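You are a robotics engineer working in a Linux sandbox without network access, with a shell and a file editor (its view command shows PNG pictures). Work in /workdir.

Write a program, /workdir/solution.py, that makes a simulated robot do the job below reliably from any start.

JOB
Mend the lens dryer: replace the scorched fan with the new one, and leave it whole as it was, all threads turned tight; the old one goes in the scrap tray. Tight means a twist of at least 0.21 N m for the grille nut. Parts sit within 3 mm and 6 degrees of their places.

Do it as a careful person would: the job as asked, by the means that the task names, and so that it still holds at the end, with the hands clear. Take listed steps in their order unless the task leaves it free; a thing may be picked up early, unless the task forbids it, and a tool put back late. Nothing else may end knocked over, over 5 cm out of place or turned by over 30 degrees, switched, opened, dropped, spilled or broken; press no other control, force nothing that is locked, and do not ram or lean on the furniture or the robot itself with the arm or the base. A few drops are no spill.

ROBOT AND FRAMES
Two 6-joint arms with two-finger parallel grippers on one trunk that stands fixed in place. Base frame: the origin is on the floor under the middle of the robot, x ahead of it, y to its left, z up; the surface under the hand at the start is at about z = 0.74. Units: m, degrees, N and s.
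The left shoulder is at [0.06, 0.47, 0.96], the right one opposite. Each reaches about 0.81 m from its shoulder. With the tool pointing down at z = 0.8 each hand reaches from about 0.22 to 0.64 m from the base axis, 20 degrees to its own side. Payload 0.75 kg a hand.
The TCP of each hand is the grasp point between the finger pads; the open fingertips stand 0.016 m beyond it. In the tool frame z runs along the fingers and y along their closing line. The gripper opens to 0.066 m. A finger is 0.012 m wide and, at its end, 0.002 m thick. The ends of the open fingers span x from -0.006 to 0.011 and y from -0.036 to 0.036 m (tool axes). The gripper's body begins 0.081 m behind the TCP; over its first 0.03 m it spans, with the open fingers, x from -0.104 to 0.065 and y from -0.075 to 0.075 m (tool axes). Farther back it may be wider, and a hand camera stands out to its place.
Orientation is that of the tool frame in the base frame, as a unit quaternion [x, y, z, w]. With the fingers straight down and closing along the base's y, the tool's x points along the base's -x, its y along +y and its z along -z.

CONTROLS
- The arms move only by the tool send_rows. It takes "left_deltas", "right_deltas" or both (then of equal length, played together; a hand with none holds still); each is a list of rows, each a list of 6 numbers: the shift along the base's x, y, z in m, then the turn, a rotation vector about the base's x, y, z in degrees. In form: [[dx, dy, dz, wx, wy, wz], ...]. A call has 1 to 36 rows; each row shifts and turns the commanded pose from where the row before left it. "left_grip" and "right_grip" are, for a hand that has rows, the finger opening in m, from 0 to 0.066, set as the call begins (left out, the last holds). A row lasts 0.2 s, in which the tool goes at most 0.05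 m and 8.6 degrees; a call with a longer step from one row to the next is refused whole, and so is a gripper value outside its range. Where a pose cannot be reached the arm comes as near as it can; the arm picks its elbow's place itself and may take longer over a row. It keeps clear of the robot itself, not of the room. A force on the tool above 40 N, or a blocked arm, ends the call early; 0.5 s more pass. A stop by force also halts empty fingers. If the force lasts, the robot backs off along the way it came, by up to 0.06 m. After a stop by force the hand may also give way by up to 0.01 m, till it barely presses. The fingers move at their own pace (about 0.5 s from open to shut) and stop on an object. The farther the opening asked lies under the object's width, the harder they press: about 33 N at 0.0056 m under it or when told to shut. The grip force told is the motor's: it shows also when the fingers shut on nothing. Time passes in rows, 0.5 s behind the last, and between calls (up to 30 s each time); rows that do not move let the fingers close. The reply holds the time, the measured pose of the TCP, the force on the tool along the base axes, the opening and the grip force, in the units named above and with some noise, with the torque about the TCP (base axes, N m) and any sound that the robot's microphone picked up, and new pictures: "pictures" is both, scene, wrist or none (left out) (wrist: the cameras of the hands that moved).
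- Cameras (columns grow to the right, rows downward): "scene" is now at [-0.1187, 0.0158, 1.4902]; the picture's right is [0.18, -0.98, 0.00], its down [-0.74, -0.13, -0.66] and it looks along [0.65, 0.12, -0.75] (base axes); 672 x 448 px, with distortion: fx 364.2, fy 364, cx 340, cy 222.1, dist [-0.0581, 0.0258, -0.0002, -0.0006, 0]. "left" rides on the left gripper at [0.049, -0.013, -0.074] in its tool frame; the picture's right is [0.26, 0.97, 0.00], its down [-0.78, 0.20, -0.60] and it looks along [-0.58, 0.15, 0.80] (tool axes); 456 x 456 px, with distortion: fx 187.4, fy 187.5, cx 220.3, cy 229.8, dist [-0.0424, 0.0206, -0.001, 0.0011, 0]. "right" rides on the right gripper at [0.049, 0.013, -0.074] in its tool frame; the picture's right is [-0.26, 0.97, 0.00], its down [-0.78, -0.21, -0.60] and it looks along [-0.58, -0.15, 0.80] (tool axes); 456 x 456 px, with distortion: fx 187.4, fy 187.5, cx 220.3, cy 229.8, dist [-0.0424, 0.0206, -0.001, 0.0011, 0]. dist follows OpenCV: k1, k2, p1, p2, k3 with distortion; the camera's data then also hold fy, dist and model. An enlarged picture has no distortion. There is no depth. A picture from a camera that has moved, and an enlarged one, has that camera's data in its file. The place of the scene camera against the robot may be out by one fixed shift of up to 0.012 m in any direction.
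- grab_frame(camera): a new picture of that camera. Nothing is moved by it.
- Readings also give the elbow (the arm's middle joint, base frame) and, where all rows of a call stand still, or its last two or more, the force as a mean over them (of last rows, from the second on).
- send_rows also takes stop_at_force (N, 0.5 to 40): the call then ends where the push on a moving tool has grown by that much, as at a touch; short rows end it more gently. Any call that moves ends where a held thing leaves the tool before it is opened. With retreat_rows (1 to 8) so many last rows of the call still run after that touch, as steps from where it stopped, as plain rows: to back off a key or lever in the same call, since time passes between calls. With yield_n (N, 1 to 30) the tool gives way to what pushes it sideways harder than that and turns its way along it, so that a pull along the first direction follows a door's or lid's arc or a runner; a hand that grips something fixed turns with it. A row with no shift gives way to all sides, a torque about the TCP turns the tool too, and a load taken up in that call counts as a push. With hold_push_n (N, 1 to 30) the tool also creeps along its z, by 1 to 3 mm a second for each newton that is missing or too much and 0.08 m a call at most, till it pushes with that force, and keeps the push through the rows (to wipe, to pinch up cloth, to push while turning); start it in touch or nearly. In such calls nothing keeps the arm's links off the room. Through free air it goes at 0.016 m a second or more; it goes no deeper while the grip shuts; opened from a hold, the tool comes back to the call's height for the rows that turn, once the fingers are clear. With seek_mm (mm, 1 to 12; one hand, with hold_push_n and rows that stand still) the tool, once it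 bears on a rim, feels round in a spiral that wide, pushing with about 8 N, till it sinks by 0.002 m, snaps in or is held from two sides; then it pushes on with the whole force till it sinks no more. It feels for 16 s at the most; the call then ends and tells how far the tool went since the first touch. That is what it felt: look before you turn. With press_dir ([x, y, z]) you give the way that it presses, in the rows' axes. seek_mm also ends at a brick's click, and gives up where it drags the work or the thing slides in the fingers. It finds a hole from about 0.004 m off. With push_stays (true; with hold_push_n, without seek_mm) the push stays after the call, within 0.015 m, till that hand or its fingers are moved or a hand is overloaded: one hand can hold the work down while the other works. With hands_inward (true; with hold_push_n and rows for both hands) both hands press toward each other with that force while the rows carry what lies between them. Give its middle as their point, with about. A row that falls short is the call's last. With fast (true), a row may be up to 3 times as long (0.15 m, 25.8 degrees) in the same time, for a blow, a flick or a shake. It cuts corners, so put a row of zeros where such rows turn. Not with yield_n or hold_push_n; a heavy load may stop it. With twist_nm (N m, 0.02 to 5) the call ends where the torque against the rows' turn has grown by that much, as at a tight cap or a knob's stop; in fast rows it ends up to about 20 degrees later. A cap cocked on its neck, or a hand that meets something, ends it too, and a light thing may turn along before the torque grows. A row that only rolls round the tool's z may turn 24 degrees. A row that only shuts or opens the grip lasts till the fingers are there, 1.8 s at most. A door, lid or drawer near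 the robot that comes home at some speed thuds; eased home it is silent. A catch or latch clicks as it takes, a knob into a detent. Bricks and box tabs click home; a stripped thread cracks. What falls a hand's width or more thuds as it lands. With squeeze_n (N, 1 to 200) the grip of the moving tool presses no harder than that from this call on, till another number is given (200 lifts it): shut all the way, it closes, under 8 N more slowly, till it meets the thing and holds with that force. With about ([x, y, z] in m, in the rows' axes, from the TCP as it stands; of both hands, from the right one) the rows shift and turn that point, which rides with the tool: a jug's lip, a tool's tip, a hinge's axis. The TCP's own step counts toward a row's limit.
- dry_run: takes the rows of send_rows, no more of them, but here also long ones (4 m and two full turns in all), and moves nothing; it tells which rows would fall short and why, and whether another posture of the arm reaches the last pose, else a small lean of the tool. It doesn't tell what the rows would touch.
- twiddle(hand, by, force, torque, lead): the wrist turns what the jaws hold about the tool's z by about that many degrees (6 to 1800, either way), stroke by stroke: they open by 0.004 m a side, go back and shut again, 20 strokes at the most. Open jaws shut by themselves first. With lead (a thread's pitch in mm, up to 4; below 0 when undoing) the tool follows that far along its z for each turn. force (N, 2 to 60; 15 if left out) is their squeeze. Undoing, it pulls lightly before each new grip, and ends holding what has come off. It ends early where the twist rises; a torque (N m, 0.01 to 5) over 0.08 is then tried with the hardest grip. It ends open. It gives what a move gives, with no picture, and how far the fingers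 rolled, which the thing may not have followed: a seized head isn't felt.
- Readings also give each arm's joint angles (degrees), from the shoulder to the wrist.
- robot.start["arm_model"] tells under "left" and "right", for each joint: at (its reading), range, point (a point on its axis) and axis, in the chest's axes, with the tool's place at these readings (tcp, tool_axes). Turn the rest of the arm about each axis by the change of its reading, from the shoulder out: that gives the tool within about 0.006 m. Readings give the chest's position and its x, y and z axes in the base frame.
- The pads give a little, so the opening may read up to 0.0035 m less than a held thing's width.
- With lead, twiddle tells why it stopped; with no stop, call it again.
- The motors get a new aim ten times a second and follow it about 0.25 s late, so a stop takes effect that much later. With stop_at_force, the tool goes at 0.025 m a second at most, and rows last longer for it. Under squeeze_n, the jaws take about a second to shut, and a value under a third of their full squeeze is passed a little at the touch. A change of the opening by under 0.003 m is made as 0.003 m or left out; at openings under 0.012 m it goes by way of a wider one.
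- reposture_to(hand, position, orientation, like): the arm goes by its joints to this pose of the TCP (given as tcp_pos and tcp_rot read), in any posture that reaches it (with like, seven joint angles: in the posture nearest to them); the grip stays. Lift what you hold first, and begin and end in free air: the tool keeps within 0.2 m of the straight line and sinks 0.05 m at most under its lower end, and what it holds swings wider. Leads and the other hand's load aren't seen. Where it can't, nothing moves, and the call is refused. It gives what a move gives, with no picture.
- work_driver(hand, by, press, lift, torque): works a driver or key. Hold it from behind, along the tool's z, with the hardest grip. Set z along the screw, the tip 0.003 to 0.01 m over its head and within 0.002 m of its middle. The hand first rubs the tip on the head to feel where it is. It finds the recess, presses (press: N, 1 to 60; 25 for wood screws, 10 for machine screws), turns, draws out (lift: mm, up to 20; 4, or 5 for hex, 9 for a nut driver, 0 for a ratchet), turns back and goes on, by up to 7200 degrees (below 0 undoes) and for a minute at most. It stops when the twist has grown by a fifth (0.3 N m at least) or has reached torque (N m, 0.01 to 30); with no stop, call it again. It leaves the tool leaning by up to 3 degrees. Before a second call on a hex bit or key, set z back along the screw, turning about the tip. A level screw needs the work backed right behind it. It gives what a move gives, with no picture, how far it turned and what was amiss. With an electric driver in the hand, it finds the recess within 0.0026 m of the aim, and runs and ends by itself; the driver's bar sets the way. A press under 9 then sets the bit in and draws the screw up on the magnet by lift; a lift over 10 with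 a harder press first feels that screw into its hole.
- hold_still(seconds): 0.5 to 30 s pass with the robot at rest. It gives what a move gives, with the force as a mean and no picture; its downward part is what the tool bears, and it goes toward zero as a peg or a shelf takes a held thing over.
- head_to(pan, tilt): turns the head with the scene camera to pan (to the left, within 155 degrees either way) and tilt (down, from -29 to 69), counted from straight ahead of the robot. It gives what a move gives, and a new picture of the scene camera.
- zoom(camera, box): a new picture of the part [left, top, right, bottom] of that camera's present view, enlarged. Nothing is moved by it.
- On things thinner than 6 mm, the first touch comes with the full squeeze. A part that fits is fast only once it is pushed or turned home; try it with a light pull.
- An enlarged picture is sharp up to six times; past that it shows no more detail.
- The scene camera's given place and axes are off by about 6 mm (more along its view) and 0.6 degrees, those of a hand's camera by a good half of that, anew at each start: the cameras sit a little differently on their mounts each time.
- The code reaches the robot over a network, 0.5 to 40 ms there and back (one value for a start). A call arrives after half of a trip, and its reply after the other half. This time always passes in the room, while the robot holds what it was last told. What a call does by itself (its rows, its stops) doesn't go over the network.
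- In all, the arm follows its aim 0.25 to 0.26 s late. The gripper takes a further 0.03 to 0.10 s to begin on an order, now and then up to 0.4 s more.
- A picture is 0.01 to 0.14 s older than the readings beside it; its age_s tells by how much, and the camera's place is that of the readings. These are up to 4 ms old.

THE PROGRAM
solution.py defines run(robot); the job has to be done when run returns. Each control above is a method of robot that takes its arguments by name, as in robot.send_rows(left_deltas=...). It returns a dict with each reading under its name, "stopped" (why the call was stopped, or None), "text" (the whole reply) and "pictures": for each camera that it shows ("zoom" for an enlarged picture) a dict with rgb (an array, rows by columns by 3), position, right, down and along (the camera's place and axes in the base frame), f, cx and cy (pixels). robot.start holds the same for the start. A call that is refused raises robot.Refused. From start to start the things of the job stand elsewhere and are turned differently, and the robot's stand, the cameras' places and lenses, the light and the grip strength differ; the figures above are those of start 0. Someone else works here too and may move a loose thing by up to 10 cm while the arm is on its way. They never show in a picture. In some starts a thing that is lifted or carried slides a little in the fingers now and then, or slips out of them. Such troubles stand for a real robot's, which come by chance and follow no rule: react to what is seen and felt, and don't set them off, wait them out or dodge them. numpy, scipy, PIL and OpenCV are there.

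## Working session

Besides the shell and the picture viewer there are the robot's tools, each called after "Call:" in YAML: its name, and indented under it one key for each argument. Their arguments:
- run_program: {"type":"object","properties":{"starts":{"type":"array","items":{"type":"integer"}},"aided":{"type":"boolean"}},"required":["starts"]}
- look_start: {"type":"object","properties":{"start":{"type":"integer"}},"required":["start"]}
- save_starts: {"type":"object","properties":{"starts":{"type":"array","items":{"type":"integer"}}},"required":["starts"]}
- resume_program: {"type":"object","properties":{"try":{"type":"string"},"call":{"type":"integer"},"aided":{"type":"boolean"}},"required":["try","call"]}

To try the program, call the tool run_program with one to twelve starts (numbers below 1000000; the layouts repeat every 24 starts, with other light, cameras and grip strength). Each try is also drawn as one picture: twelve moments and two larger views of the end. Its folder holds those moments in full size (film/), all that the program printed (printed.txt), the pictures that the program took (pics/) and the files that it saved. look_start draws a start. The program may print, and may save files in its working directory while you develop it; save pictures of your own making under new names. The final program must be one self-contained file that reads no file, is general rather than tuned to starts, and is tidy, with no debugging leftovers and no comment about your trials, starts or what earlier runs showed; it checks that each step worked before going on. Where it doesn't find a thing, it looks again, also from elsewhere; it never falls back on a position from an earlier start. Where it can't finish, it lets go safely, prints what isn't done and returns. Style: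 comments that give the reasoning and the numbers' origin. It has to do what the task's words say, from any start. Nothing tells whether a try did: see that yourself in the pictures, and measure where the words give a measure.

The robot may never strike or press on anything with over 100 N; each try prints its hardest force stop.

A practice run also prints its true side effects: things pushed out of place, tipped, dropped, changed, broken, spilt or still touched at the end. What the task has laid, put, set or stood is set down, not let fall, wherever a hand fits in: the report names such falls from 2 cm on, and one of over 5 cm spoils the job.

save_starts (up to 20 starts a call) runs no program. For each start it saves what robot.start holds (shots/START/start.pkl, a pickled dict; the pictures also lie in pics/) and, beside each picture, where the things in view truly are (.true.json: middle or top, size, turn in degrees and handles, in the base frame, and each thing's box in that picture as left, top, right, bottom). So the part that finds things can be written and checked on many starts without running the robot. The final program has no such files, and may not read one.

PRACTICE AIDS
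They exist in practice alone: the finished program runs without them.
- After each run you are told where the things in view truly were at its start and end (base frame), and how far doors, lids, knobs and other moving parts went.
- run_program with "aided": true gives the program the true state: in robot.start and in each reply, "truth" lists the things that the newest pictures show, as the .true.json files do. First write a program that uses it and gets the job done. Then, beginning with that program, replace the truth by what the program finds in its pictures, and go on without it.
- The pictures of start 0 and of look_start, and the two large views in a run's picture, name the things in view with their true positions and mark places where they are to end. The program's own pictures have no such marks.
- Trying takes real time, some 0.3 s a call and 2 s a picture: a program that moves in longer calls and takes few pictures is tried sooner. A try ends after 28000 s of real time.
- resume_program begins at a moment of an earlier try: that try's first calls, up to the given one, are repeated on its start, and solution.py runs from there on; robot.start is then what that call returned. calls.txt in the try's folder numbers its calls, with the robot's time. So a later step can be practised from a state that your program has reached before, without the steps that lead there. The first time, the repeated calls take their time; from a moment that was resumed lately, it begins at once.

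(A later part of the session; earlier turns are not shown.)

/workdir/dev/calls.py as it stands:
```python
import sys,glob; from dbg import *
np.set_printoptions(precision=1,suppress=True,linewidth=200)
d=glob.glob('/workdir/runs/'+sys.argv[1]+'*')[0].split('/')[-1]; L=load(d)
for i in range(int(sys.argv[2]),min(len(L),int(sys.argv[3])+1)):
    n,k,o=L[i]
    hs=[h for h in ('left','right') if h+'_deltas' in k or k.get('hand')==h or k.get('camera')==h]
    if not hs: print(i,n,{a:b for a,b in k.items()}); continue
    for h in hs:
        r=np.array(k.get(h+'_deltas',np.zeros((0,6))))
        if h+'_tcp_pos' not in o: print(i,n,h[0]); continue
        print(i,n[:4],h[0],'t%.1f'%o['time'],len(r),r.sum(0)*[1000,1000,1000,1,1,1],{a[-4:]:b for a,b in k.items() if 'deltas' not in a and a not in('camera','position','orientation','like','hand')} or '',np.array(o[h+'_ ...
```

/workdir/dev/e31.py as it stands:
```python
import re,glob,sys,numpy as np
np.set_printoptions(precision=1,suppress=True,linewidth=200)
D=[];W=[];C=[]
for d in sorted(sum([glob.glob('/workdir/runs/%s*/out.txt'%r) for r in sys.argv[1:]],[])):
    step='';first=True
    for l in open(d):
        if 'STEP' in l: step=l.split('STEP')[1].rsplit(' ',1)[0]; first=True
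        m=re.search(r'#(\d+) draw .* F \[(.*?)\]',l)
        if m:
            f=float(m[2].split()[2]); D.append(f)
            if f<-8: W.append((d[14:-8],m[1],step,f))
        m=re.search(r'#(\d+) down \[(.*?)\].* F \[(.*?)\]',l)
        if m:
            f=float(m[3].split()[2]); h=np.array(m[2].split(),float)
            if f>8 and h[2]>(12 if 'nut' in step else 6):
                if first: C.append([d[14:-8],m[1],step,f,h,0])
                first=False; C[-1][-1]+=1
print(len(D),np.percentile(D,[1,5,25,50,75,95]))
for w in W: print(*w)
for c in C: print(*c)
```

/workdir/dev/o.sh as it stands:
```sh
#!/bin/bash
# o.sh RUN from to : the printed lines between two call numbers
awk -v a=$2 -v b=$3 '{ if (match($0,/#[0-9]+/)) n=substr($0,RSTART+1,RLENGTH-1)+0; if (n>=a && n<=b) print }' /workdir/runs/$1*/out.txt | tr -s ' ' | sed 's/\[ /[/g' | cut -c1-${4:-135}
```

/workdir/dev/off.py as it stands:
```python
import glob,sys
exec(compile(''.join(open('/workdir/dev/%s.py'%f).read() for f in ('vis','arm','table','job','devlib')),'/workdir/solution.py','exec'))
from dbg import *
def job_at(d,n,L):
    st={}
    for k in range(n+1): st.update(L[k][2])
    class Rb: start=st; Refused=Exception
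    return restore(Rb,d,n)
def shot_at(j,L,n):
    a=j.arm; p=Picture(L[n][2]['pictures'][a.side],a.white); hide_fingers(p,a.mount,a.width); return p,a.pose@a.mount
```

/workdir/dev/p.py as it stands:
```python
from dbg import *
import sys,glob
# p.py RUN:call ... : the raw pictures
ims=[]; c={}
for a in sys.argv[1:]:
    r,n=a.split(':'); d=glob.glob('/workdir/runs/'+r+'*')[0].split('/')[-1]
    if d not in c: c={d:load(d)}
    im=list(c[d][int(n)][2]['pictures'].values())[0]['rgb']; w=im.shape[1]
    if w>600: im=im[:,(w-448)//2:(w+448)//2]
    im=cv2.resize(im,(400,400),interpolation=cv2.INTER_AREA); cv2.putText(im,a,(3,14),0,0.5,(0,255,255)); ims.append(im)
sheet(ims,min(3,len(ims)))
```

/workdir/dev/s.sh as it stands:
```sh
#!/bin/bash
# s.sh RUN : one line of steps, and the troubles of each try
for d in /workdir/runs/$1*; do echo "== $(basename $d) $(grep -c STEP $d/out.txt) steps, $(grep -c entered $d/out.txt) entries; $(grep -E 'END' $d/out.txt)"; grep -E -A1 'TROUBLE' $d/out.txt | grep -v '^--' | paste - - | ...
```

Call:
run_program:
  starts: [115,117,113,120,121,122,123,124,125,126,127,128]

```text
start 115: the program ran to its end; ended at 950 s after 677 calls; force stops 1, the hardest at 41 N; side effects: none; picture: runs/040_start115/film.png
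truly, at the start (base frame, m): dryer base middle [0.363, 0.058, 0.795], turned -71.0 degrees; new fan middle [0.433, -0.128, 0.752], turned 128.0 degrees; fan shroud middle [0.362, 0.058, 0.794], turned -71.0 degrees; heater plate middle [0.362, 0.058, 0.815], turned -71.0 degrees; top grille middle [0.362, 0.058, 0.83], turned -71.0 degrees; grille nut middle [0.343, 0.115, 0.845], turned -71.0 degrees; grille nut middle [0.382, 0.001, 0.845], turned -71.0 degrees; scrap top [0.497, 0.34, 0.744], turned -90.0 degrees; scrap tray middle [0.497, 0.34, 0.752], turned -90.0 degrees; leaflet middle [0.664, 0.021, 0.873], turned -107.0 degrees
truly, at the end (base frame, m): dryer base middle [0.362, 0.058, 0.795], turned -72.0 degrees; fan shroud middle [0.361, 0.058, 0.794], turned -72.0 degrees; heater plate middle [0.362, 0.057, 0.815], turned -72.0 degrees; top grille middle [0.362, 0.057, 0.83], turned -72.0 degrees; grille nut middle [0.343, 0.115, 0.845], turned 120.0 degrees; grille nut middle [0.38, 0.001, 0.845], turned -174.0 degrees; scorched fan middle [0.497, 0.339, 0.756], turned -33.0 degrees; scrap top [0.497, 0.34, 0.744], turned -90.0 degrees; yellow show sunglasses left temple middle [0.37, -0.671, 0.767], turned to -0.0 degrees (shut 88.0, open 0.0); scrap tray middle [0.497, 0.34, 0.752], turned -90.0 degrees; show sunglasses middle [0.297, -0.74, 0.762], turned -90.0 degrees; yellow show sunglasses right temple middle [0.373, -0.809, 0.767], turned to 0.0 degrees (shut 88.0, open 0.0); small mirror middle [0.542, -0.74, 0.784], turned -90.0 degrees
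truly, parts that move: yellow show sunglasses left temple turns from 88 (shut) to 0 (open) degrees: -0 at the start, -0 to -0 on the way, -0 at the end; yellow show sunglasses right temple turns from 88 (shut) to 0 (open) degrees: 0 at the start, 0 to 0 on the way, 0 at the end; teal show sunglasses left temple turns from 88 (shut) to 0 (open) degrees: -0 at the start, -0 to -0 on the way, -0 at the end

start 117: the program ran to its end; ended at 919 s after 636 calls; force stops 0; side effects: none; picture: runs/040_start117/film.png
truly, at the start (base frame, m): dryer base middle [0.38, -0.003, 0.795], turned -63.0 degrees; new fan middle [0.44, -0.214, 0.752], turned 66.0 degrees; fan shroud middle [0.379, -0.003, 0.794], turned -63.0 degrees; heater plate middle [0.379, -0.003, 0.815], turned -63.0 degrees; top grille middle [0.379, -0.003, 0.83], turned -63.0 degrees; grille nut middle [0.352, 0.051, 0.845], turned -63.0 degrees; grille nut middle [0.407, -0.056, 0.845], turned -63.0 degrees; scrap top [0.547, 0.34, 0.744], turned -90.0 degrees; leaflet middle [0.672, -0.077, 0.873], turned -103.0 degrees
truly, at the end (base frame, m): dryer base middle [0.377, -0.005, 0.795], turned -65.0 degrees; fan shroud middle [0.376, -0.005, 0.794], turned -65.0 degrees; heater plate middle [0.376, -0.005, 0.815], turned -65.0 degrees; top grille middle [0.376, -0.005, 0.83], turned -65.0 degrees; grille nut middle [0.351, 0.05, 0.845], turned 114.0 degrees; grille nut middle [0.402, -0.059, 0.845], turned -117.0 degrees; scorched fan middle [0.548, 0.338, 0.756], turned -16.0 degrees; scrap top [0.547, 0.34, 0.744], turned -90.0 degrees; yellow show sunglasses left temple middle [0.42, -0.671, 0.767], turned to -0.0 degrees (shut 88.0, open 0.0); show sunglasses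 middle [0.347, -0.74, 0.762], turned -90.0 degrees; scrap tray middle [0.547, 0.34, 0.752], turned -90.0 degrees; yellow show sunglasses right temple middle [0.423, -0.809, 0.767], turned to 0.0 degrees (shut 88.0, open 0.0); season sign middle [0.542, -0.74, 0.767], turned -90.0 degrees
truly, parts that move: yellow show sunglasses left temple turns from 88 (shut) to 0 (open) degrees: -0 at the start, -0 to -0 on the way, -0 at the end; yellow show sunglasses right temple turns from 88 (shut) to 0 (open) degrees: 0 at the start, 0 to 0 on the way, 0 at the end; teal show sunglasses left temple turns from 88 (shut) to 0 (open) degrees: -0 at the start, -0 to -0 on the way, -0 at the end

start 113: the program ran to its end; ended at 961 s after 666 calls; force stops 0; side effects: none; picture: runs/040_start113/film.png
truly, at the start (base frame, m): dryer base middle [0.364, 0.062, 0.795], turned -117.0 degrees; new fan middle [0.321, -0.242, 0.752], turned 171.0 degrees; fan shroud middle [0.364, 0.062, 0.794], turned -117.0 degrees; heater plate middle [0.364, 0.062, 0.815], turned -117.0 degrees; top grille middle [0.364, 0.062, 0.83], turned -117.0 degrees; grille nut middle [0.391, 0.115, 0.845], turned -117.0 degrees; grille nut middle [0.337, 0.008, 0.845], turned -117.0 degrees; scrap top [0.447, 0.34, 0.744], turned -90.0 degrees; scrap tray middle [0.447, 0.34, 0.752], turned -90.0 degrees; leaflet middle [0.65, -0.029, 0.873], turned -79.0 degrees
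truly, at the end (base frame, m): dryer base middle [0.351, 0.064, 0.795], turned -118.0 degrees; fan shroud middle [0.351, 0.064, 0.794], turned -118.0 degrees; heater plate middle [0.351, 0.064, 0.815], turned -117.0 degrees; top grille middle [0.351, 0.064, 0.83], turned -117.0 degrees; grille nut middle [0.379, 0.117, 0.845], turned -28.0 degrees; grille nut middle [0.323, 0.011, 0.845], turned 79.0 degrees; scorched fan middle [0.447, 0.341, 0.756], turned -42.0 degrees; scrap top [0.447, 0.34, 0.744], turned -90.0 degrees; yellow show sunglasses left temple middle [0.32, -0.671, 0.767], turned to -0.0 degrees (shut 88.0, open 0.0); scrap tray middle [0.447, 0.34, 0.752], turned -90.0 degrees; show sunglasses middle [0.247, -0.74, 0.762], turned -90.0 degrees; season sign middle [0.442, -0.74, 0.767], turned -90.0 degrees; sign holder middle [0.467, -0.74, 0.749], turned -90.0 degrees; yellow show sunglasses right temple middle [0.323, -0.809, 0.767], turned to 0.0 degrees (shut 88.0, open 0.0); teal show sunglasses left temple middle [0.27, -0.846, 0.766], turned to -0.0 degrees (shut 88.0, open 0.0); pink show sunglasses left temple middle [0.446, -0.846, 0.768], turned to -0.0 degrees (shut 88.0, open 0.0)
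truly, parts that move: yellow show sunglasses left temple turns from 88 (shut) to 0 (open) degrees: -0 at the start, -0 to -0 on the way, -0 at the end; yellow show sunglasses right temple turns from 88 (shut) to 0 (open) degrees: 0 at the start, 0 to 0 on the way, 0 at the end; teal show sunglasses left temple turns from 88 (shut) to 0 (open) degrees: -0 at the start, -0 to -0 on the way, -0 at the end; pink show sunglasses left temple turns from 88 (shut) to 0 (open) degrees: -0 at the start, -0 to -0 on the way, -0 at the end

start 120: the program ran to its end; ended at 987 s after 730 calls; force stops 0; side effects: none; picture: runs/040_start120/film.png
truly, at the start (base frame, m): dryer base middle [0.358, -0.028, 0.795], turned -138.0 degrees; new fan middle [0.529, 0.003, 0.752], turned -34.0 degrees; fan shroud middle [0.358, -0.028, 0.794], turned -138.0 degrees; heater plate middle [0.358, -0.028, 0.815], turned -138.0 degrees; top grille middle [0.358, -0.028, 0.83], turned -138.0 degrees; grille nut middle [0.403, 0.012, 0.845], turned -138.0 degrees; grille nut middle [0.313, -0.068, 0.845], turned -138.0 degrees; scrap top [0.547, 0.34, 0.744], turned -90.0 degrees; scrap tray middle [0.547, 0.34, 0.752], turned -90.0 degrees; leaflet middle [0.73, -0.019, 0.873], turned -79.0 degrees
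truly, at the end (base frame, m): dryer base middle [0.353, -0.019, 0.795], turned -129.0 degrees; fan shroud middle [0.353, -0.018, 0.794], turned -129.0 degrees; heater plate middle [0.353, -0.019, 0.815], turned -129.0 degrees; top grille middle [0.353, -0.019, 0.83], turned -129.0 degrees; grille nut middle [0.391, 0.028, 0.845], turned -47.0 degrees; grille nut middle [0.315, -0.066, 0.845], turned 68.0 degrees; scorched fan middle [0.547, 0.337, 0.756], turned -43.0 degrees; scrap top [0.547, 0.34, 0.744], turned -90.0 degrees; yellow show sunglasses left temple middle [0.42, -0.671, 0.767], turned to -0.0 degrees (shut 88.0, open 0.0); show sunglasses middle [0.347, -0.74, 0.762], turned -90.0 degrees; scrap tray middle [0.547, 0.34, 0.752], turned -90.0 degrees; season sign middle [0.542, -0.74, 0.767], turned -90.0 degrees; yellow show sunglasses right temple middle [0.423, -0.809, 0.767], turned to 0.0 degrees (shut 88.0, open 0.0)
truly, parts that move: yellow show sunglasses left temple turns from 88 (shut) to 0 (open) degrees: -0 at the start, -0 to -0 on the way, -0 at the end; yellow show sunglasses right temple turns from 88 (shut) to 0 (open) degrees: 0 at the start, 0 to 0 on the way, 0 at the end; teal show sunglasses left temple turns from 88 (shut) to 0 (open) degrees: -0 at the start, -0 to -0 on the way, -0 at the end

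start 121: the program ran to its end; ended at 974 s after 671 calls; force stops 0; side effects: none; picture: runs/040_start121/film.png
truly, at the start (base frame, m): dryer base middle [0.383, -0.014, 0.795], turned -78.0 degrees; new fan middle [0.449, -0.264, 0.752], turned 122.0 degrees; fan shroud middle [0.383, -0.014, 0.794], turned -78.0 degrees; heater plate middle [0.383, -0.014, 0.815], turned -78.0 degrees; top grille middle [0.383, -0.014, 0.83], turned -78.0 degrees; grille nut middle [0.371, 0.045, 0.845], turned -78.0 degrees; grille nut middle [0.396, -0.073, 0.845], turned -78.0 degrees; scrap top [0.497, 0.34, 0.744], turned -90.0 degrees; scrap tray middle [0.497, 0.34, 0.752], turned -90.0 degrees; leaflet middle [0.712, 0.03, 0.873], turned -86.0 degrees
truly, at the end (base frame, m): dryer base middle [0.381, -0.017, 0.795], turned -81.0 degrees; fan shroud middle [0.38, -0.016, 0.794], turned -81.0 degrees; heater plate middle [0.381, -0.017, 0.815], turned -80.0 degrees; top grille middle [0.381, -0.017, 0.83], turned -80.0 degrees; grille nut middle [0.371, 0.042, 0.845], turned 83.0 degrees; grille nut middle [0.39, -0.076, 0.845], turned 167.0 degrees; scorched fan middle [0.49, 0.344, 0.756], turned -31.0 degrees; scrap top [0.497, 0.34, 0.744], turned -90.0 degrees; yellow show sunglasses left temple middle [0.37, -0.671, 0.767], turned to -0.0 degrees (shut 88.0, open 0.0); scrap tray middle [0.497, 0.34, 0.752], turned -90.0 degrees; show sunglasses middle [0.297, -0.74, 0.762], turned -90.0 degrees; small mirror middle [0.542, -0.74, 0.784], turned -90.0 degrees; yellow show sunglasses right temple middle [0.373, -0.809, 0.767], turned to 0.0 degrees (shut 88.0, open 0.0); sign holder middle [0.517, -0.74, 0.749], turned -90.0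 degrees; teal show sunglasses left temple middle [0.32, -0.846, 0.766], turned to -0.0 degrees (shut 88.0, open 0.0)
truly, parts that move: yellow show sunglasses left temple turns from 88 (shut) to 0 (open) degrees: -0 at the start, -0 to -0 on the way, -0 at the end; yellow show sunglasses right temple turns from 88 (shut) to 0 (open) degrees: 0 at the start, 0 to 0 on the way, 0 at the end; teal show sunglasses left temple turns from 88 (shut) to 0 (open) degrees: -0 at the start, -0 to -0 on the way, -0 at the end

start 122: the program ran to its end; ended at 1159 s after 725 calls; force stops 0; side effects: none; picture: runs/040_start122/film.png
truly, at the start (base frame, m): dryer base middle [0.339, 0.016, 0.795], turned -118.0 degrees; new fan middle [0.37, -0.16, 0.752], turned 104.0 degrees; fan shroud middle [0.339, 0.016, 0.794], turned -118.0 degrees; heater plate middle [0.339, 0.016, 0.815], turned -118.0 degrees; top grille middle [0.339, 0.016, 0.83], turned -118.0 degrees; grille nut middle [0.367, 0.07, 0.845], turned -118.0 degrees; grille nut middle [0.311, -0.037, 0.845], turned -118.0 degrees; scrap top [0.497, 0.34, 0.744], turned -90.0 degrees; leaflet middle [0.682, -0.082, 0.873], turned -84.0 degrees; scrap tray middle [0.497, 0.34, 0.752], turned -90.0 degrees
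truly, at the end (base frame, m): dryer base middle [0.332, 0.017, 0.795], turned -112.0 degrees; fan shroud middle [0.332, 0.018, 0.794], turned -112.0 degrees; heater plate middle [0.332, 0.017, 0.815], turned -112.0 degrees; top grille middle [0.332, 0.018, 0.83], turned -112.0 degrees; grille nut middle [0.355, 0.073, 0.845], turned -52.0 degrees; grille nut middle [0.309, -0.038, 0.845], turned 3.0 degrees; scorched fan middle [0.495, 0.342, 0.756], turned -43.0 degrees; scrap top [0.497, 0.34, 0.744], turned -90.0 degrees; yellow show sunglasses left temple middle [0.37, -0.671, 0.767], turned to -0.0 degrees (shut 88.0, open 0.0); scrap tray middle [0.497, 0.34, 0.752], turned -90.0 degrees; show sunglasses middle [0.297, -0.74, 0.762], turned -90.0 degrees; yellow show sunglasses right temple middle [0.373, -0.809, 0.767], turned to 0.0 degrees (shut 88.0, open 0.0); small mirror middle [0.542, -0.74, 0.784], turned -90.0 degrees; teal show sunglasses left temple middle [0.32, -0.846, 0.766], turned to -0.0 degrees (shut 88.0, open 0.0)
truly, parts that move: yellow show sunglasses left temple turns from 88 (shut) to 0 (open) degrees: -0 at the start, -0 to -0 on the way, -0 at the end; yellow show sunglasses right temple turns from 88 (shut) to 0 (open) degrees: 0 at the start, 0 to 0 on the way, 0 at the end; teal show sunglasses left temple turns from 88 (shut) to 0 (open) degrees: -0 at the start, -0 to -0 on the way, -0 at the end

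start 123: the program ran to its end; ended at 1195 s after 713 calls; force stops 0; side effects: none; picture: runs/040_start123/film.png
truly, at the start (base frame, m): dryer base middle [0.422, -0.058, 0.795], turned -60.0 degrees; new fan middle [0.311, -0.232, 0.752], turned 2.0 degrees; fan shroud middle [0.422, -0.058, 0.794], turned -60.0 degrees; heater plate middle [0.422, -0.058, 0.815], turned -60.0 degrees; top grille middle [0.422, -0.058, 0.83], turned -60.0 degrees; grille nut middle [0.392, -0.006, 0.845], turned -60.0 degrees; grille nut middle [0.453, -0.11, 0.845], turned -60.0 degrees; scrap top [0.547, 0.34, 0.744], turned -90.0 degrees; scrap tray middle [0.547, 0.34, 0.752], turned -90.0 degrees
truly, at the end (base frame, m): dryer base middle [0.411, -0.059, 0.795], turned -60.0 degrees; fan shroud middle [0.411, -0.059, 0.794], turned -59.0 degrees; heater plate middle [0.411, -0.059, 0.815], turned -59.0 degrees; top grille middle [0.411, -0.059, 0.83], turned -59.0 degrees; grille nut middle [0.38, -0.007, 0.845], turned 115.0 degrees; grille nut middle [0.441, -0.111, 0.845], turned -172.0 degrees; scorched fan middle [0.545, 0.341, 0.756], turned -21.0 degrees; scrap top [0.547, 0.34, 0.744], turned -90.0 degrees; yellow show sunglasses left temple middle [0.42, -0.671, 0.767], turned to -0.0 degrees (shut 88.0, open 0.0); show sunglasses middle [0.347, -0.74, 0.762], turned -90.0 degrees; scrap tray middle [0.547, 0.34, 0.752], turned -90.0 degrees; season sign middle [0.542, -0.74, 0.767], turned -90.0 degrees; yellow show sunglasses right temple middle [0.423, -0.809, 0.767], turned to 0.0 degrees (shut 88.0, open 0.0); teal show sunglasses left temple middle [0.37, -0.846, 0.766], turned to -0.0 degrees (shut 88.0, open 0.0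); sign holder middle [0.567, -0.74, 0.749], turned -90.0 degrees
truly, parts that move: yellow show sunglasses left temple turns from 88 (shut) to 0 (open) degrees: -0 at the start, -0 to -0 on the way, -0 at the end; yellow show sunglasses right temple turns from 88 (shut) to 0 (open) degrees: 0 at the start, 0 to 0 on the way, 0 at the end; teal show sunglasses left temple turns from 88 (shut) to 0 (open) degrees: -0 at the start, -0 to -0 on the way, -0 at the end; pink show sunglasses left temple turns from 88 (shut) to 0 (open) degrees: -0 at the start, -0 to -0 on the way, -0 at the end

start 124: the program ran to its end; ended at 922 s after 664 calls; force stops 0; side effects: none; picture: runs/040_start124/film.png
truly, at the start (base frame, m): dryer base middle [0.365, 0.044, 0.795], turned -126.0 degrees; new fan middle [0.283, -0.293, 0.752], turned -113.0 degrees; fan shroud middle [0.365, 0.044, 0.794], turned -126.0 degrees; heater plate middle [0.365, 0.044, 0.815], turned -126.0 degrees; top grille middle [0.365, 0.044, 0.83], turned -126.0 degrees; grille nut middle [0.4, 0.092, 0.845], turned -126.0 degrees; grille nut middle [0.329, -0.005, 0.845], turned -126.0 degrees; scrap top [0.447, 0.34, 0.744], turned -90.0 degrees; scrap tray middle [0.447, 0.34, 0.752], turned -90.0 degrees; leaflet middle [0.634, -0.148, 0.873], turned -105.0 degrees
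truly, at the end (base frame, m): dryer base middle [0.354, 0.041, 0.795], turned -118.0 degrees; fan shroud middle [0.353, 0.041, 0.794], turned -118.0 degrees; heater plate middle [0.354, 0.041, 0.815], turned -118.0 degrees; top grille middle [0.353, 0.041, 0.83], turned -118.0 degrees; grille nut middle [0.382, 0.094, 0.845], turned 15.0 degrees; grille nut middle [0.325, -0.012, 0.845], turned 53.0 degrees; scorched fan middle [0.444, 0.343, 0.756], turned -41.0 degrees; scrap top [0.447, 0.34, 0.744], turned -90.0 degrees; yellow show sunglasses left temple middle [0.32, -0.671, 0.767], turned to -0.0 degrees (shut 88.0, open 0.0); scrap tray middle [0.447, 0.34, 0.752], turned -90.0 degrees; show sunglasses middle [0.247, -0.74, 0.762], turned -90.0 degrees; season sign middle [0.442, -0.74, 0.767], turned -90.0 degrees; sign holder middle [0.467, -0.74, 0.749], turned -90.0 degrees; yellow show sunglasses right temple middle [0.323, -0.809, 0.767], turned to 0.0 degrees (shut 88.0, open 0.0); teal show sunglasses left temple middle [0.27, -0.846, 0.766], turned to -0.0 degrees (shut 88.0, open 0.0)
truly, parts that move: yellow show sunglasses left temple turns from 88 (shut) to 0 (open) degrees: -0 at the start, -0 to -0 on the way, -0 at the end; yellow show sunglasses right temple turns from 88 (shut) to 0 (open) degrees: 0 at the start, 0 to 0 on the way, 0 at the end; teal show sunglasses left temple turns from 88 (shut) to 0 (open) degrees: -0 at the start, -0 to -0 on the way, -0 at the end

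start 125: the program ran to its end; ended at 1188 s after 900 calls; force stops 0; side effects: none; picture: runs/040_start125/film.png
truly, at the start (base frame, m): dryer base middle [0.34, 0.012, 0.795], turned -79.0 degrees; new fan middle [0.401, -0.159, 0.752], turned 111.0 degrees; fan shroud middle [0.34, 0.012, 0.794], turned -79.0 degrees; heater plate middle [0.34, 0.012, 0.815], turned -79.0 degrees; top grille middle [0.34, 0.012, 0.83], turned -79.0 degrees; grille nut middle [0.328, 0.071, 0.845], turned -79.0 degrees; grille nut middle [0.352, -0.047, 0.845], turned -79.0 degrees; scrap top [0.497, 0.39, 0.744], turned -90.0 degrees; leaflet middle [0.65, 0.039, 0.873], turned -99.0 degrees; scrap tray middle [0.497, 0.39, 0.752], turned -90.0 degrees
truly, at the end (base frame, m): dryer base middle [0.336, 0.004, 0.795], turned -82.0 degrees; fan shroud middle [0.336, 0.003, 0.794], turned -82.0 degrees; heater plate middle [0.336, 0.004, 0.815], turned -82.0 degrees; top grille middle [0.336, 0.004, 0.83], turned -82.0 degrees; grille nut middle [0.328, 0.063, 0.845], turned 34.0 degrees; grille nut middle [0.344, -0.056, 0.845], turned 144.0 degrees; scorched fan middle [0.495, 0.39, 0.756], turned 27.0 degrees; scrap top [0.497, 0.39, 0.744], turned -90.0 degrees; yellow show sunglasses left temple middle [0.37, -0.621, 0.767], turned to -0.0 degrees (shut 88.0, open 0.0); show sunglasses middle [0.297, -0.69, 0.762], turned -90.0 degrees; scrap tray middle [0.497, 0.39, 0.752], turned -90.0 degrees; yellow show sunglasses right temple middle [0.373, -0.759, 0.767], turned to 0.0 degrees (shut 88.0, open 0.0); small mirror middle [0.542, -0.69, 0.784], turned -90.0 degrees; sign holder middle [0.517, -0.69, 0.749], turned -90.0 degrees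; teal show sunglasses left temple middle [0.32, -0.796, 0.766], turned to -0.0 degrees (shut 88.0, open 0.0); pink show sunglasses left temple middle [0.495, -0.796, 0.768], turned to -0.0 degrees (shut 88.0, open 0.0)
truly, parts that move: yellow show sunglasses left temple turns from 88 (shut) to 0 (open) degrees: -0 at the start, -0 to -0 on the way, -0 at the end; yellow show sunglasses right temple turns from 88 (shut) to 0 (open) degrees: 0 at the start, 0 to 0 on the way, 0 at the end; teal show sunglasses left temple turns from 88 (shut) to 0 (open) degrees: -0 at the start, -0 to -0 on the way, -0 at the end; pink show sunglasses left temple turns from 88 (shut) to 0 (open) degrees: -0 at the start, -0 to -0 on the way, -0 at the end

start 126: the program ran to its end; ended at 917 s after 639 calls; force stops 0; side effects: none; picture: runs/040_start126/film.png
truly, at the start (base frame, m): dryer base middle [0.39, -0.041, 0.795], turned -67.0 degrees; new fan middle [0.555, -0.311, 0.752], turned 147.0 degrees; fan shroud middle [0.39, -0.041, 0.794], turned -67.0 degrees; heater plate middle [0.39, -0.041, 0.815], turned -67.0 degrees; top grille middle [0.39, -0.041, 0.83], turned -67.0 degrees; grille nut middle [0.367, 0.014, 0.845], turned -67.0 degrees; grille nut middle [0.413, -0.096, 0.845], turned -67.0 degrees; scrap top [0.547, 0.34, 0.744], turned -90.0 degrees; scrap tray middle [0.547, 0.34, 0.752], turned -90.0 degrees; leaflet middle [0.663, -0.02, 0.873], turned -82.0 degrees
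truly, at the end (base frame, m): dryer base middle [0.386, -0.048, 0.795], turned -72.0 degrees; fan shroud middle [0.386, -0.048, 0.794], turned -72.0 degrees; heater plate middle [0.386, -0.048, 0.815], turned -72.0 degrees; top grille middle [0.386, -0.047, 0.83], turned -72.0 degrees; grille nut middle [0.368, 0.009, 0.845], turned 124.0 degrees; grille nut middle [0.405, -0.105, 0.845], turned 163.0 degrees; scorched fan middle [0.542, 0.341, 0.756], turned -25.0 degrees; scrap top [0.547, 0.34, 0.744], turned -90.0 degrees; yellow show sunglasses left temple middle [0.42, -0.671, 0.767], turned to -0.0 degrees (shut 88.0, open 0.0); show sunglasses middle [0.347, -0.74, 0.762], turned -90.0 degrees; scrap tray middle [0.547, 0.34, 0.752], turned -90.0 degrees; yellow show sunglasses right temple middle [0.423, -0.809, 0.767], turned to 0.0 degrees (shut 88.0, open 0.0); teal show sunglasses left temple middle [0.37, -0.846, 0.766], turned to -0.0 degrees (shut 88.0, open 0.0)
truly, parts that move: yellow show sunglasses left temple turns from 88 (shut) to 0 (open) degrees: -0 at the start, -0 to -0 on the way, -0 at the end; yellow show sunglasses right temple turns from 88 (shut) to 0 (open) degrees: 0 at the start, 0 to 0 on the way, 0 at the end; teal show sunglasses left temple turns from 88 (shut) to 0 (open) degrees: -0 at the start, -0 to -0 on the way, -0 at the end

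start 127: the program ran to its end; ended at 956 s after 658 calls; force stops 0; side effects: none; picture: runs/040_start127/film.png
truly, at the start (base frame, m): dryer base middle [0.423, 0.019, 0.795], turned -139.0 degrees; new fan middle [0.287, -0.202, 0.752], turned 55.0 degrees; fan shroud middle [0.423, 0.019, 0.794], turned -139.0 degrees; heater plate middle [0.423, 0.019, 0.815], turned -139.0 degrees; top grille middle [0.423, 0.019, 0.83], turned -139.0 degrees; grille nut middle [0.469, 0.058, 0.845], turned -139.0 degrees; grille nut middle [0.378, -0.02, 0.845], turned -139.0 degrees; scrap top [0.497, 0.34, 0.744], turned -90.0 degrees; scrap tray middle [0.497, 0.34, 0.752], turned -90.0 degrees
truly, at the end (base frame, m): dryer base middle [0.411, 0.013, 0.795], turned -132.0 degrees; fan shroud middle [0.41, 0.013, 0.794], turned -131.0 degrees; heater plate middle [0.411, 0.013, 0.815], turned -132.0 degrees; top grille middle [0.411, 0.013, 0.83], turned -132.0 degrees; grille nut middle [0.451, 0.058, 0.845], turned -26.0 degrees; grille nut middle [0.371, -0.032, 0.845], turned 10.0 degrees; scorched fan middle [0.497, 0.34, 0.756], turned -38.0 degrees; scrap top [0.497, 0.34, 0.744], turned -90.0 degrees; yellow show sunglasses left temple middle [0.37, -0.671, 0.767], turned to -0.0 degrees (shut 88.0, open 0.0); scrap tray middle [0.497, 0.34, 0.752], turned -90.0 degrees; show sunglasses middle [0.297, -0.74, 0.762], turned -90.0 degrees; small mirror middle [0.542, -0.74, 0.784], turned -90.0 degrees; yellow show sunglasses right temple middle [0.373, -0.809, 0.767], turned to 0.0 degrees (shut 88.0, open 0.0); teal show sunglasses left temple middle [0.32, -0.846, 0.766], turned to -0.0 degrees (shut 88.0, open 0.0)
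truly, parts that move: yellow show sunglasses left temple turns from 88 (shut) to 0 (open) degrees: -0 at the start, -0 to -0 on the way, -0 at the end; yellow show sunglasses right temple turns from 88 (shut) to 0 (open) degrees: 0 at the start, 0 to 0 on the way, 0 at the end; teal show sunglasses left temple turns from 88 (shut) to 0 (open) degrees: -0 at the start, -0 to -0 on the way, -0 at the end

start 128: the program ran to its end; ended at 966 s after 645 calls; force stops 0; side effects: none; picture: runs/040_start128/film.png
truly, at the start (base frame, m): dryer base middle [0.377, 0.014, 0.795], turned -157.0 degrees; new fan middle [0.358, -0.192, 0.752], turned -127.0 degrees; fan shroud middle [0.377, 0.014, 0.794], turned -157.0 degrees; heater plate middle [0.377, 0.014, 0.815], turned -157.0 degrees; top grille middle [0.377, 0.014, 0.83], turned -157.0 degrees; grille nut middle [0.432, 0.038, 0.845], turned -157.0 degrees; grille nut middle [0.322, -0.01, 0.845], turned -157.0 degrees; scrap top [0.447, 0.34, 0.744], turned -90.0 degrees; scrap tray middle [0.447, 0.34, 0.752], turned -90.0 degrees; leaflet middle [0.665, -0.035, 0.873], turned -86.0 degrees
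truly, at the end (base frame, m): dryer base middle [0.372, 0.028, 0.795], turned -140.0 degrees; new fan middle [0.372, 0.028, 0.794], turned -124.0 degrees; fan shroud middle [0.372, 0.028, 0.794], turned -140.0 degrees; heater plate middle [0.371, 0.028, 0.815], turned -139.0 degrees; top grille middle [0.371, 0.028, 0.83], turned -139.0 degrees; grille nut middle [0.418, 0.067, 0.845], turned -86.0 degrees; grille nut middle [0.326, -0.011, 0.845], turned -25.0 degrees; scorched fan middle [0.446, 0.343, 0.756], turned -170.0 degrees; scrap top [0.447, 0.34, 0.744], turned -90.0 degrees; yellow show sunglasses left temple middle [0.32, -0.671, 0.767], turned to -0.0 degrees (shut 88.0, open 0.0); scrap tray middle [0.447, 0.34, 0.752], turned -90.0 degrees; show sunglasses middle [0.247, -0.74, 0.762], turned -90.0 degrees; season sign middle [0.442, -0.74, 0.767], turned -90.0 degrees; small mirror middle [0.492, -0.74, 0.784], turned -90.0 degrees; sign holder middle [0.467, -0.74, 0.749], turned -90.0 degrees; yellow show sunglasses right temple middle [0.323, -0.809, 0.767], turned to 0.0 degrees (shut 88.0, open 0.0)
truly, parts that move: yellow show sunglasses left temple turns from 88 (shut) to 0 (open) degrees: -0 at the start, -0 to -0 on the way, -0 at the end; yellow show sunglasses right temple turns from 88 (shut) to 0 (open) degrees: 0 at the start, 0 to 0 on the way, 0 at the end; teal show sunglasses left temple turns from 88 (shut) to 0 (open) degrees: -0 at the start, -0 to -0 on the way, -0 at the end
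```

```bash
cd /workdir/dev; ./s.sh 040; python3 e31.py 040; grep twists ../runs/040*/out.txt | sed 's/.*, \([-0-9.]*, [-0-9.]*\)\] *$/\1/' | tr '\n' '|'
```

```text
== 040_start113 21 steps, 6 entries; #665 END t959 True
== 040_start115 22 steps, 7 entries; #676 END t949 True
#258  the left arm was stopped: stopped in row 1 (left hand): the force on the tool passed its limit at 41 N (the readings are fro
== 040_start117 21 steps, 6 entries; #635 END t918 True
== 040_start120 21 steps, 7 entries; #729 END t986 True
== 040_start121 21 steps, 6 entries; #670 END t973 True
== 040_start122 31 steps, 6 entries; #724 END t1158 True
#437  the left arm was stopped: stopped in row 5 (left hand): the held thing left the tool; the commanded pose is now the measured
#572  the first grille nut is not where it was.
== 040_start123 30 steps, 6 entries; #712 END t1193 True
#166  the right arm was stopped: stopped in row 5 (right hand): the held thing left the tool; the commanded pose is now the measur
#417  the right arm was stopped: stopped in row 8 (right hand): the held thing left the tool; the commanded pose is now the measur
== 040_start124 21 steps, 7 entries; #663 END t921 True
== 040_start125 27 steps, 7 entries; #899 END t1186 True
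#274  the scrap tray is not where it was.
#301  the scrap tray is not where it was.
#518  the fan shroud catches on its way down.
== 040_start126 21 steps, 6 entries; #638 END t916 True
== 040_start127 23 steps, 6 entries; #657 END t954 True
#214  the right arm was stopped: stopped in row 3 (right hand): the held thing left the tool; the commanded pose is now the measur
== 040_start128 23 steps, 6 entries; #644 END t964 True
#281  the new fan is not where it was.
258 [-7.1 -6.3 -5.5 -5.  -4.2 -3.2]
040_start115 379  bring heater plate 12.3 [-0.2  0.3 28.5 -0.2 -0.2 29.1] 1
040_start120 450  bring top grille 9.5 [-1.3 -0.  13.8 -1.3 -0.  13.5] 1
040_start121 378  bring heater plate 10.4 [-0.9 -0.1 27.9 -0.9 -0.5 29. ] 1
040_start122 337  bring fan shroud 11.8 [-0.5 -0.5 55.3 -0.5 -0.3 56.7] 1
040_start123 374  bring heater plate 8.9 [ 0.4  1.5 29.2  0.4  1.  28.2] 1
040_start124 343  bring fan shroud 8.7 [-1.   0.2 56.  -1.  -0.2 56.3] 1
040_start125 406  bring fan shroud 14.1 [ 0.5  0.6 50.6  0.5  0.4 50.1] 5
040_start125 624  bring top grille 13.3 [-0.4 -0.3 12.5 -0.4 -0.1 13. ] 2
0.33, 0.37|0.34, 0.37|0.31, 0.37|../runs/040_start115/out.txt:   twists [0.09, 0.1, 0.08, 0.03] [0.37, 0.33]  |0.31, 0.36|0.32, 0.35|0.38, 0.38|0.36, 0.39|0.29, 0.39|0.34, 0.36|0.35, 0.37|0.34, 0.4|0.31, 0.36|0.33, 0.36|0.32, 0.45|0.37, 0.37|0.25, 0.22|0.33, 0.36|0.36, 0.34|0.31, 0.37|0.32, 0.42|0.34, 0.36|0.34, 0.37|0.25, 0.41|
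```

```bash
cd /workdir/dev; grep twists ../runs/040*/out.txt | grep -E '0.25, 0.22\]' | cut -c1-200; ./o.sh 040_start115 248 272 130| grep -v ^find; python3 calls.py 040_start115 255 259 | cut -c1-200; echo; ./o.sh 040_start125 272 274 130| grep -v ^find;  ./o.sh 040_start125 300 301 130| grep -v ^find; grep 'see scrap' ../runs/040_start125/out.txt; ./o.sh 040_start125 398 445 130| grep -v -E '^find|sink'
```

```text
../runs/040_start125/out.txt:   twists [0.05, 0.04, 0.07, 0.04] [0.18, 0.22, 0.26, 0.32, 0.3, 0.3, 0.34, 0.3, 0.25, 0.22]  
 #248 draw l [353.2 98.2 853.5] tilt [-0.0 -0.3] az -72.8 F [-0.1 -1.1 -5.4] Tz 0.05 w 23.0
 #249 draw l [352.9 98.3 864.4] tilt [-0.0 -0.2] az -72.9 F [-0.3 -2.0 -5.5] Tz 0.03 w 23.0
 #250 draw l [352.8 98.0 875.3] tilt [-0.1 -0.3] az -72.9 F [0.0 -2.2 -5.1] Tz 0.10 w 23.0
 #251 draw l [352.3 98.4 882.3] tilt [-0.3 -0.1] az -72.8 F [-1.1 -1.0 -4.8] Tz 0.10 w 23.0
 #252 held fan shroud 0.94/231 pad at [-0.2 -0.2 0.2] [0.9 -0.4 -0.5] org [-54.4 0.6 26.6] ax [0.3 0.7]
 #252 see dryer 0.84/102 [370.6 46.2 -0.4] y-71.1 tilt [-0.0 0.0] 
 #252 drawn [-0.9 -0.4 75.8 -1.0 -2.6 76.4] tilt [-0.3 1.0] F [-1.1 -1.0 -4.8] w23.0
#252 STEP put_down fan shroud t379
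 #255 held fan shroud 0.91/226 pad at [0.5 -0.1 -0.6] [-0.3 0.2 0.3] org [-53.8 0.4 26.2] ax [0.1 0.5]
 #258 !! send_rows: stopped in row 1 (left hand): the force on the tool passed its limit at 41 N (the readings are from after the 
#258 TROUBLE
Trouble: the left arm was stopped: stopped in row 1 (left hand): the force on the tool passed its limit at 41 N (the readings are 
#263 STEP put_down fan shroud t405
 #266 held fan shroud 0.83/207 pad at [-0.7 0.2 0.5] [1.1 -4.4 0.9] org [-55.4 -0.6 22.5] ax [4.4 1.7]
 #269 sink l [320.5 461.5 772.5] tilt [-4.8 1.7] az 0.5 F [0.7 -0.5 3.4] Tz 0.06 w 23.0
 #270 sink l [322.4 461.2 770.6] tilt [-4.3 1.6] az 0.5 F [-0.7 -0.3 7.1] Tz -0.07 w 23.0
 laid at 3.8
255 grab_frame l
256 send l t395.5 7 [   0.1   -2.4 -109.1   -0.9    0.9    0.1]  [322.  425.9 779.2] F [0.7, 0.5, 5.7] T [-0.23, 0.2, -0.04] w23.0 q6 -61.6 
257 send l t396.7 3 [ -0.2  -0.2 -11.2  -0.1   0.1  -0.6]  [324.5 426.2 775.5] F [-6.2, 3.0, 35.2] T [-1.78, 1.2, -0.27] w23.0 q6 -62.3 
258 send l t397.6 1 [-0.1  0.  -3.   0.   0.   0. ]  [324.8 425.9 775. ] F [1.4, 0.1, 5.1] T [-0.57, 0.24, -0.13] w23.0 q6 -62.6 stopped in row 1 (left hand): the force on the tool passed its limit at
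259 send l t398.4 1 [0. 0. 0. 0. 0. 0.]  [324.9 426.  775.1] F [1.2, 0.4, 5.2] T [-0.52, 0.28, -0.06] w23.0 q6 -62.5 

 #272 held scorched fan 0.91/75 pad at [0.7 0.6 0.1] [0.1 0.3 -0.0] org [1.2 0.2 33.4] ax [-0.4 0.3]
 #272 see dryer 0.99/124 [324.2 15.4 -0.1] y-78.9 tilt [0.3 -0.1] 
 #272 drawn [-0.7 -0.3 24.5] tilt [0.0 0.2] F [0.3 -0.1 -4.7] w16.2
 #274 held scorched fan 0.82/68 pad at [-0.3 -0.3 -0.3] [-0.5 0.8 0.0] org [1.1 0.1 33.1] ax [-1.1 -0.3]
 #274 see scrap tray 0.38/35 [473.7 394.9 -0.6] y-89.5 tilt [-0.1 0.0] 
#274 TROUBLE
Trouble: the scrap tray is not where it was.
 #301 held scorched fan 0.79/68 pad at [-0.7 -0.1 -0.7] [-0.6 0.9 -0.0] org [1.9 0.1 33.4] ax [-0.9 -0.5]
 #301 see scrap tray 0.39/36 [473.7 394.5 -0.5] y-89.2 tilt [-0.1 0.0] 
#301 TROUBLE
Trouble: the scrap tray is not where it was.
   #274 see scrap tray 0.38/35 [473.7 394.9  -0.6] y-89.5 tilt [-0.1  0.0] 
   #301 see scrap tray 0.39/36 [473.7 394.5  -0.5] y-89.2 tilt [-0.1  0.0] 
   #327 see scrap tray 1.00/127 [492.3 395.1  -0.4] y-88.7 tilt [-0.7 -0.0] 
 #400 aligned [-0.2 -0.4 73.3 -0.2 -0.2 73.4] tilt [-0.0 0.2] F [-5.4 6.8 -0.4] w23.0
 #404 held fan shroud 0.90/222 pad at [-0.2 -0.3 -0.5] [-0.1 0.4 -0.0] org [-54.2 -0.5 27.7] ax [-0.0 0.6]
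 #404 entered [-0.1 -0.3 64.0 -0.1 -0.5 62.8] tilt [0.6 0.1] F [-0.8 -2.1 3.0] w23.0
 #405 down [0.8 0.7 55.2 0.8 0.4 54.3] tilt [0.4 -0.0] F [0.8 0.8 5.0] w23.0
 #406 down [0.5 0.6 50.6 0.5 0.4 50.1] tilt [0.2 -0.1] F [-3.3 7.5 14.1] w23.0
 #411 held fan shroud 0.71/173 pad at [-0.2 0.1 -0.8] [0.2 -2.7 0.3] org [-55.1 -0.7 24.2] ax [2.7 0.8]
 #411 see dryer 0.81/86 [327.3 15.4 0.2] y-77.9 tilt [0.0 -0.1] 
 #419 aligned [0.6 -1.2 56.6 0.6 -0.9 56.2] tilt [0.2 -0.3] F [2.6 -4.6 5.3] w23.0
 #428 held fan shroud 0.75/185 pad at [1.3 -0.2 -0.8] [0.3 -0.6 0.3] org [-53.9 -1.3 22.9] ax [3.3 1.2]
 #428 see dryer 0.87/90 [326.9 15.6 -0.0] y-78.2 tilt [0.0 -0.1] 
 #430 aligned [-0.5 -0.3 59.8 -0.5 -0.5 59.8] tilt [0.0 -0.6] F [-6.8 8.5 -2.0] w23.0
 #441 held fan shroud 0.77/189 pad at [-0.5 0.3 0.6] [0.1 -0.4 0.2] org [-54.6 -1.2 23.1] ax [3.6 1.3]
 #441 see dryer 0.85/88 [327.2 16.1 0.2] y-78.1 tilt [0.0 -0.1] 
 #442 aligned [0.2 -0.5 59.3 0.2 -1.1 60.2] tilt [-0.4 -0.0] F [-3.2 -0.7 -6.2] w23.0
```

```bash
cd /workdir/dev; cat v3.py | head -40; python3 p.py 040_start115:253 040_start115:255 040_start125:274 040_start125:411; ./o.sh 040_start115 252 255 130; ./o.sh 040_start125 274 302 130 | grep -E 'find scrap|STEP'; grep 'find scrap' ../runs/040_start125/out.txt | head -3;  grep -E 'see (top|heater|first|second)' ../runs/040_start115/out.txt | head -4
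```

```text
from off import *
import off
# v3.py RUN:call:expr ...: redraw the last fit that the expression makes on that call's picture
ims=[]; f0=off.fit; cache={}
for arg in sys.argv[1:]:
    r,n,ex=arg.split(':'); n=int(n); d=glob.glob('/workdir/runs/'+r+'*')[0].split('/')[-1]; L=cache.setdefault(d,None) or load(d); cache[d]=L
    j=job_at(d,n,L); p,cam=shot_at(j,L,n); j.arm.shot=lambda:(p,cam); fs=[]
    def g(*a,**k): fs.append(f0(*a,**k)); return fs[-1]
    off.fit=g
    try: print(eval(ex))
    except Trouble as t: print(t)
    uv=fs[-1].edges.uv; k=4 if np.ptp(uv,axis=0).max()<90 else 2 if np.ptp(uv,axis=0).max()<200 else 1
    c=((uv.min(0)+uv.max(0))/2).astype(int)*k; im=draw(p,fs[-1:],k); ims.append(im[max(c[1]-210,0):c[1]+210,max(c[0]-210,0):c[0]+210])
sheet(ims,min(3,len(ims)))
 #252 held fan shroud 0.94/231 pad at [-0.2 -0.2 0.2] [0.9 -0.4 -0.5] org [-54.4 0.6 26.6] ax [0.3 0.7]
 #252 see dryer 0.84/102 [370.6 46.2 -0.4] y-71.1 tilt [-0.0 0.0] 
 #252 drawn [-0.9 -0.4 75.8 -1.0 -2.6 76.4] tilt [-0.3 1.0] F [-1.1 -1.0 -4.8] w23.0
#252 STEP put_down fan shroud t379
find scrap tray (190, 0.99, array([0.1, 0.0]))
find new fan (132, 1.0, array([-0.0, -0.1]))
find heater plate None
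find top grille None
find first grille nut (141, 0.84, array([-0.0, -0.1]))
find second grille nut None
 #255 held fan shroud 0.91/226 pad at [0.5 -0.1 -0.6] [-0.3 0.2 0.3] org [-53.8 0.4 26.2] ax [0.1 0.5]
find scrap tray (123, 0.64, array([0.1, -0.2]))
#279 STEP put_down scorched fan t423
find scrap tray None
#291 STEP bring scorched fan t448
find scrap tray (125, 0.65, array([0.1, 0.0]))
find scrap tray (124, 0.65, array([473.6, 384.9]))
find scrap tray None
find scrap tray None
   #90 see second grille nut 1.00/152 [286.2 -88.5   1.3] y-27.4 tilt [-0.0 -0.3] 
   #183 see first grille nut 0.93/142 [388.6 212.3   1.6] y-40.3 tilt [-0.2 -0.1] 
   #205 see top grille 0.83/134 [523.1 150.0   1.4] y-71.2 tilt [-0.1  0.0] 
   #232 see heater plate 0.94/152 [299.5 224.2   1.9] y-72.0 tilt [-0.5  0.8] 
```

View /workdir/dev/m.png

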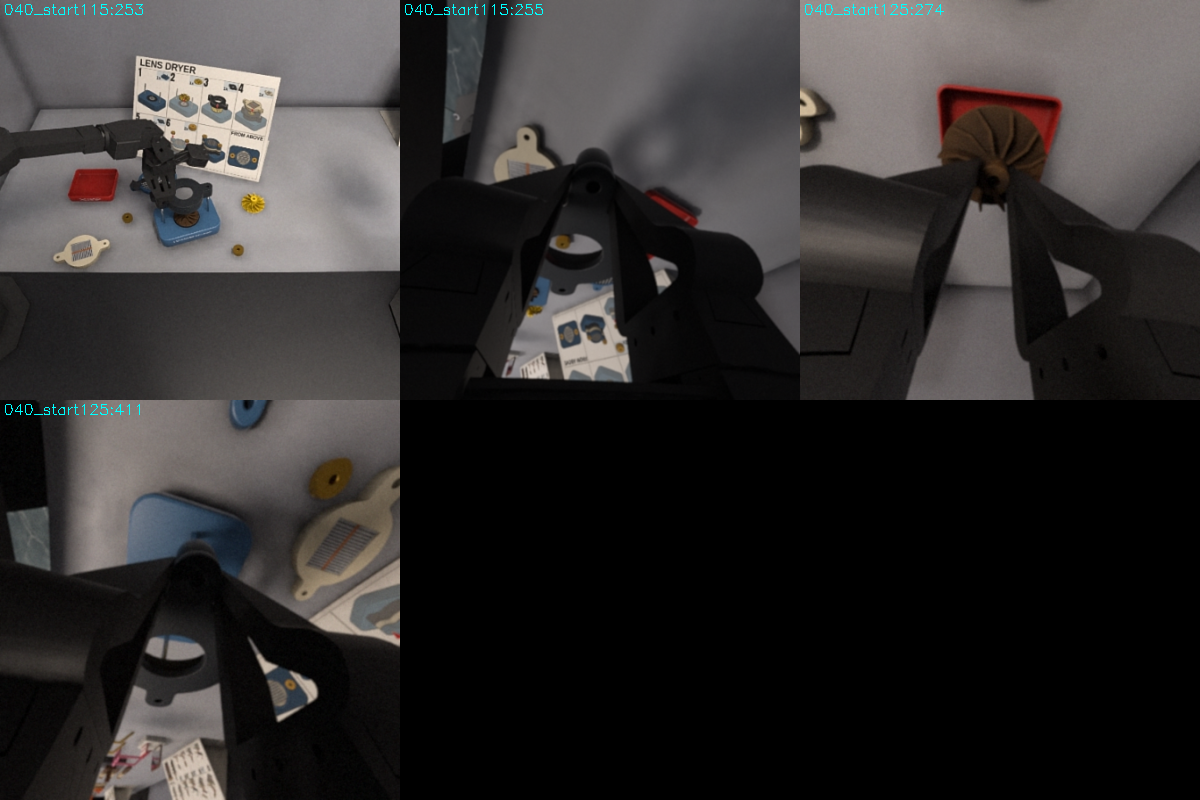

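```bash
cd /workdir/dev; cat off.py; cat e30.py | head -40; cat mk.py
```

```text
import glob,sys
exec(compile(''.join(open('/workdir/dev/%s.py'%f).read() for f in ('vis','arm','table','job','devlib')),'/workdir/solution.py','exec'))
from dbg import *
def job_at(d,n,L):
    st={}
    for k in range(n+1): st.update(L[k][2])
    class Rb: start=st; Refused=Exception
    return restore(Rb,d,n)
def shot_at(j,L,n):
    a=j.arm; p=Picture(L[n][2]['pictures'][a.side],a.white); hide_fingers(p,a.mount,a.width); return p,a.pose@a.mount
from bm import *
import warnings; warnings.simplefilter('error',RuntimeWarning)
R={}
for tag_,kind,j,th,p,cam,share in looks(lambda d,n,k,name:'shroud' not in name and (name!='dryer' or 190<n<450 and n%3==0) and (k!='held' or n%3==0),sys.argv[1]):
    if kind=='see': f=j.match(th,p,cam,th.pose,8*MM,(2 if th.askew else 0.4 if th is j.base else 1)*DEG); f=f if f.share>0.7 else j.match(th,p,cam,th.pose,25*MM,DEG)
    elif kind=='held':
        try: j.see_held(p,cam)
        except Trouble: pass
        f=FS[0]
    else: j.is_seated(th); f=FS[-1]
    R.setdefault((kind,th.name.replace('first ','').replace('second ','')),[]).append((f.share,share,tag_))
for k,v in sorted(R.items()):
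    v.sort(); print(*k,len(v),'med %.2f (%.2f)'%(np.median([r[0] for r in v]),np.median([r[1] for r in v])),' '.join('%s=%.2f'%(r[2],r[0]) for r in v[:3]))
from off import *
import re
# mk.py RUN... : cache the logged looks
for a in sys.argv[1:]:
  for d in sorted(glob.glob('/workdir/runs/'+a+'*')):
    d=d.split('/')[-1]; L=load(d); S=pickle.load(open('/workdir/runs/%s/snap.pkl'%d,'rb')); out=[]; n=0
    for line in open('/workdir/runs/%s/out.txt'%d):
        m=re.match(r'\s+#(\d+) (see|held) ([a-z ]+) (\d\.\d\d)/',line); k=re.match(r'\s+lift .*\((.*)\).*\] (.*)',line)
        if m: n=int(m[1]); out.append((n,m[2],m[3],float(m[4])))
        elif k: out.append((n,'seat',k[2],float(k[1])))
    pickle.dump(dict(looks=out,start=S['start'],maps=S['maps'],snap={o[0]:S[o[0]] for o in out},pics={o[0]:list(L[o[0]][2]['pictures'].values())[0] for o in out}),open('cache/%s.pkl'%d,'wb'))
```

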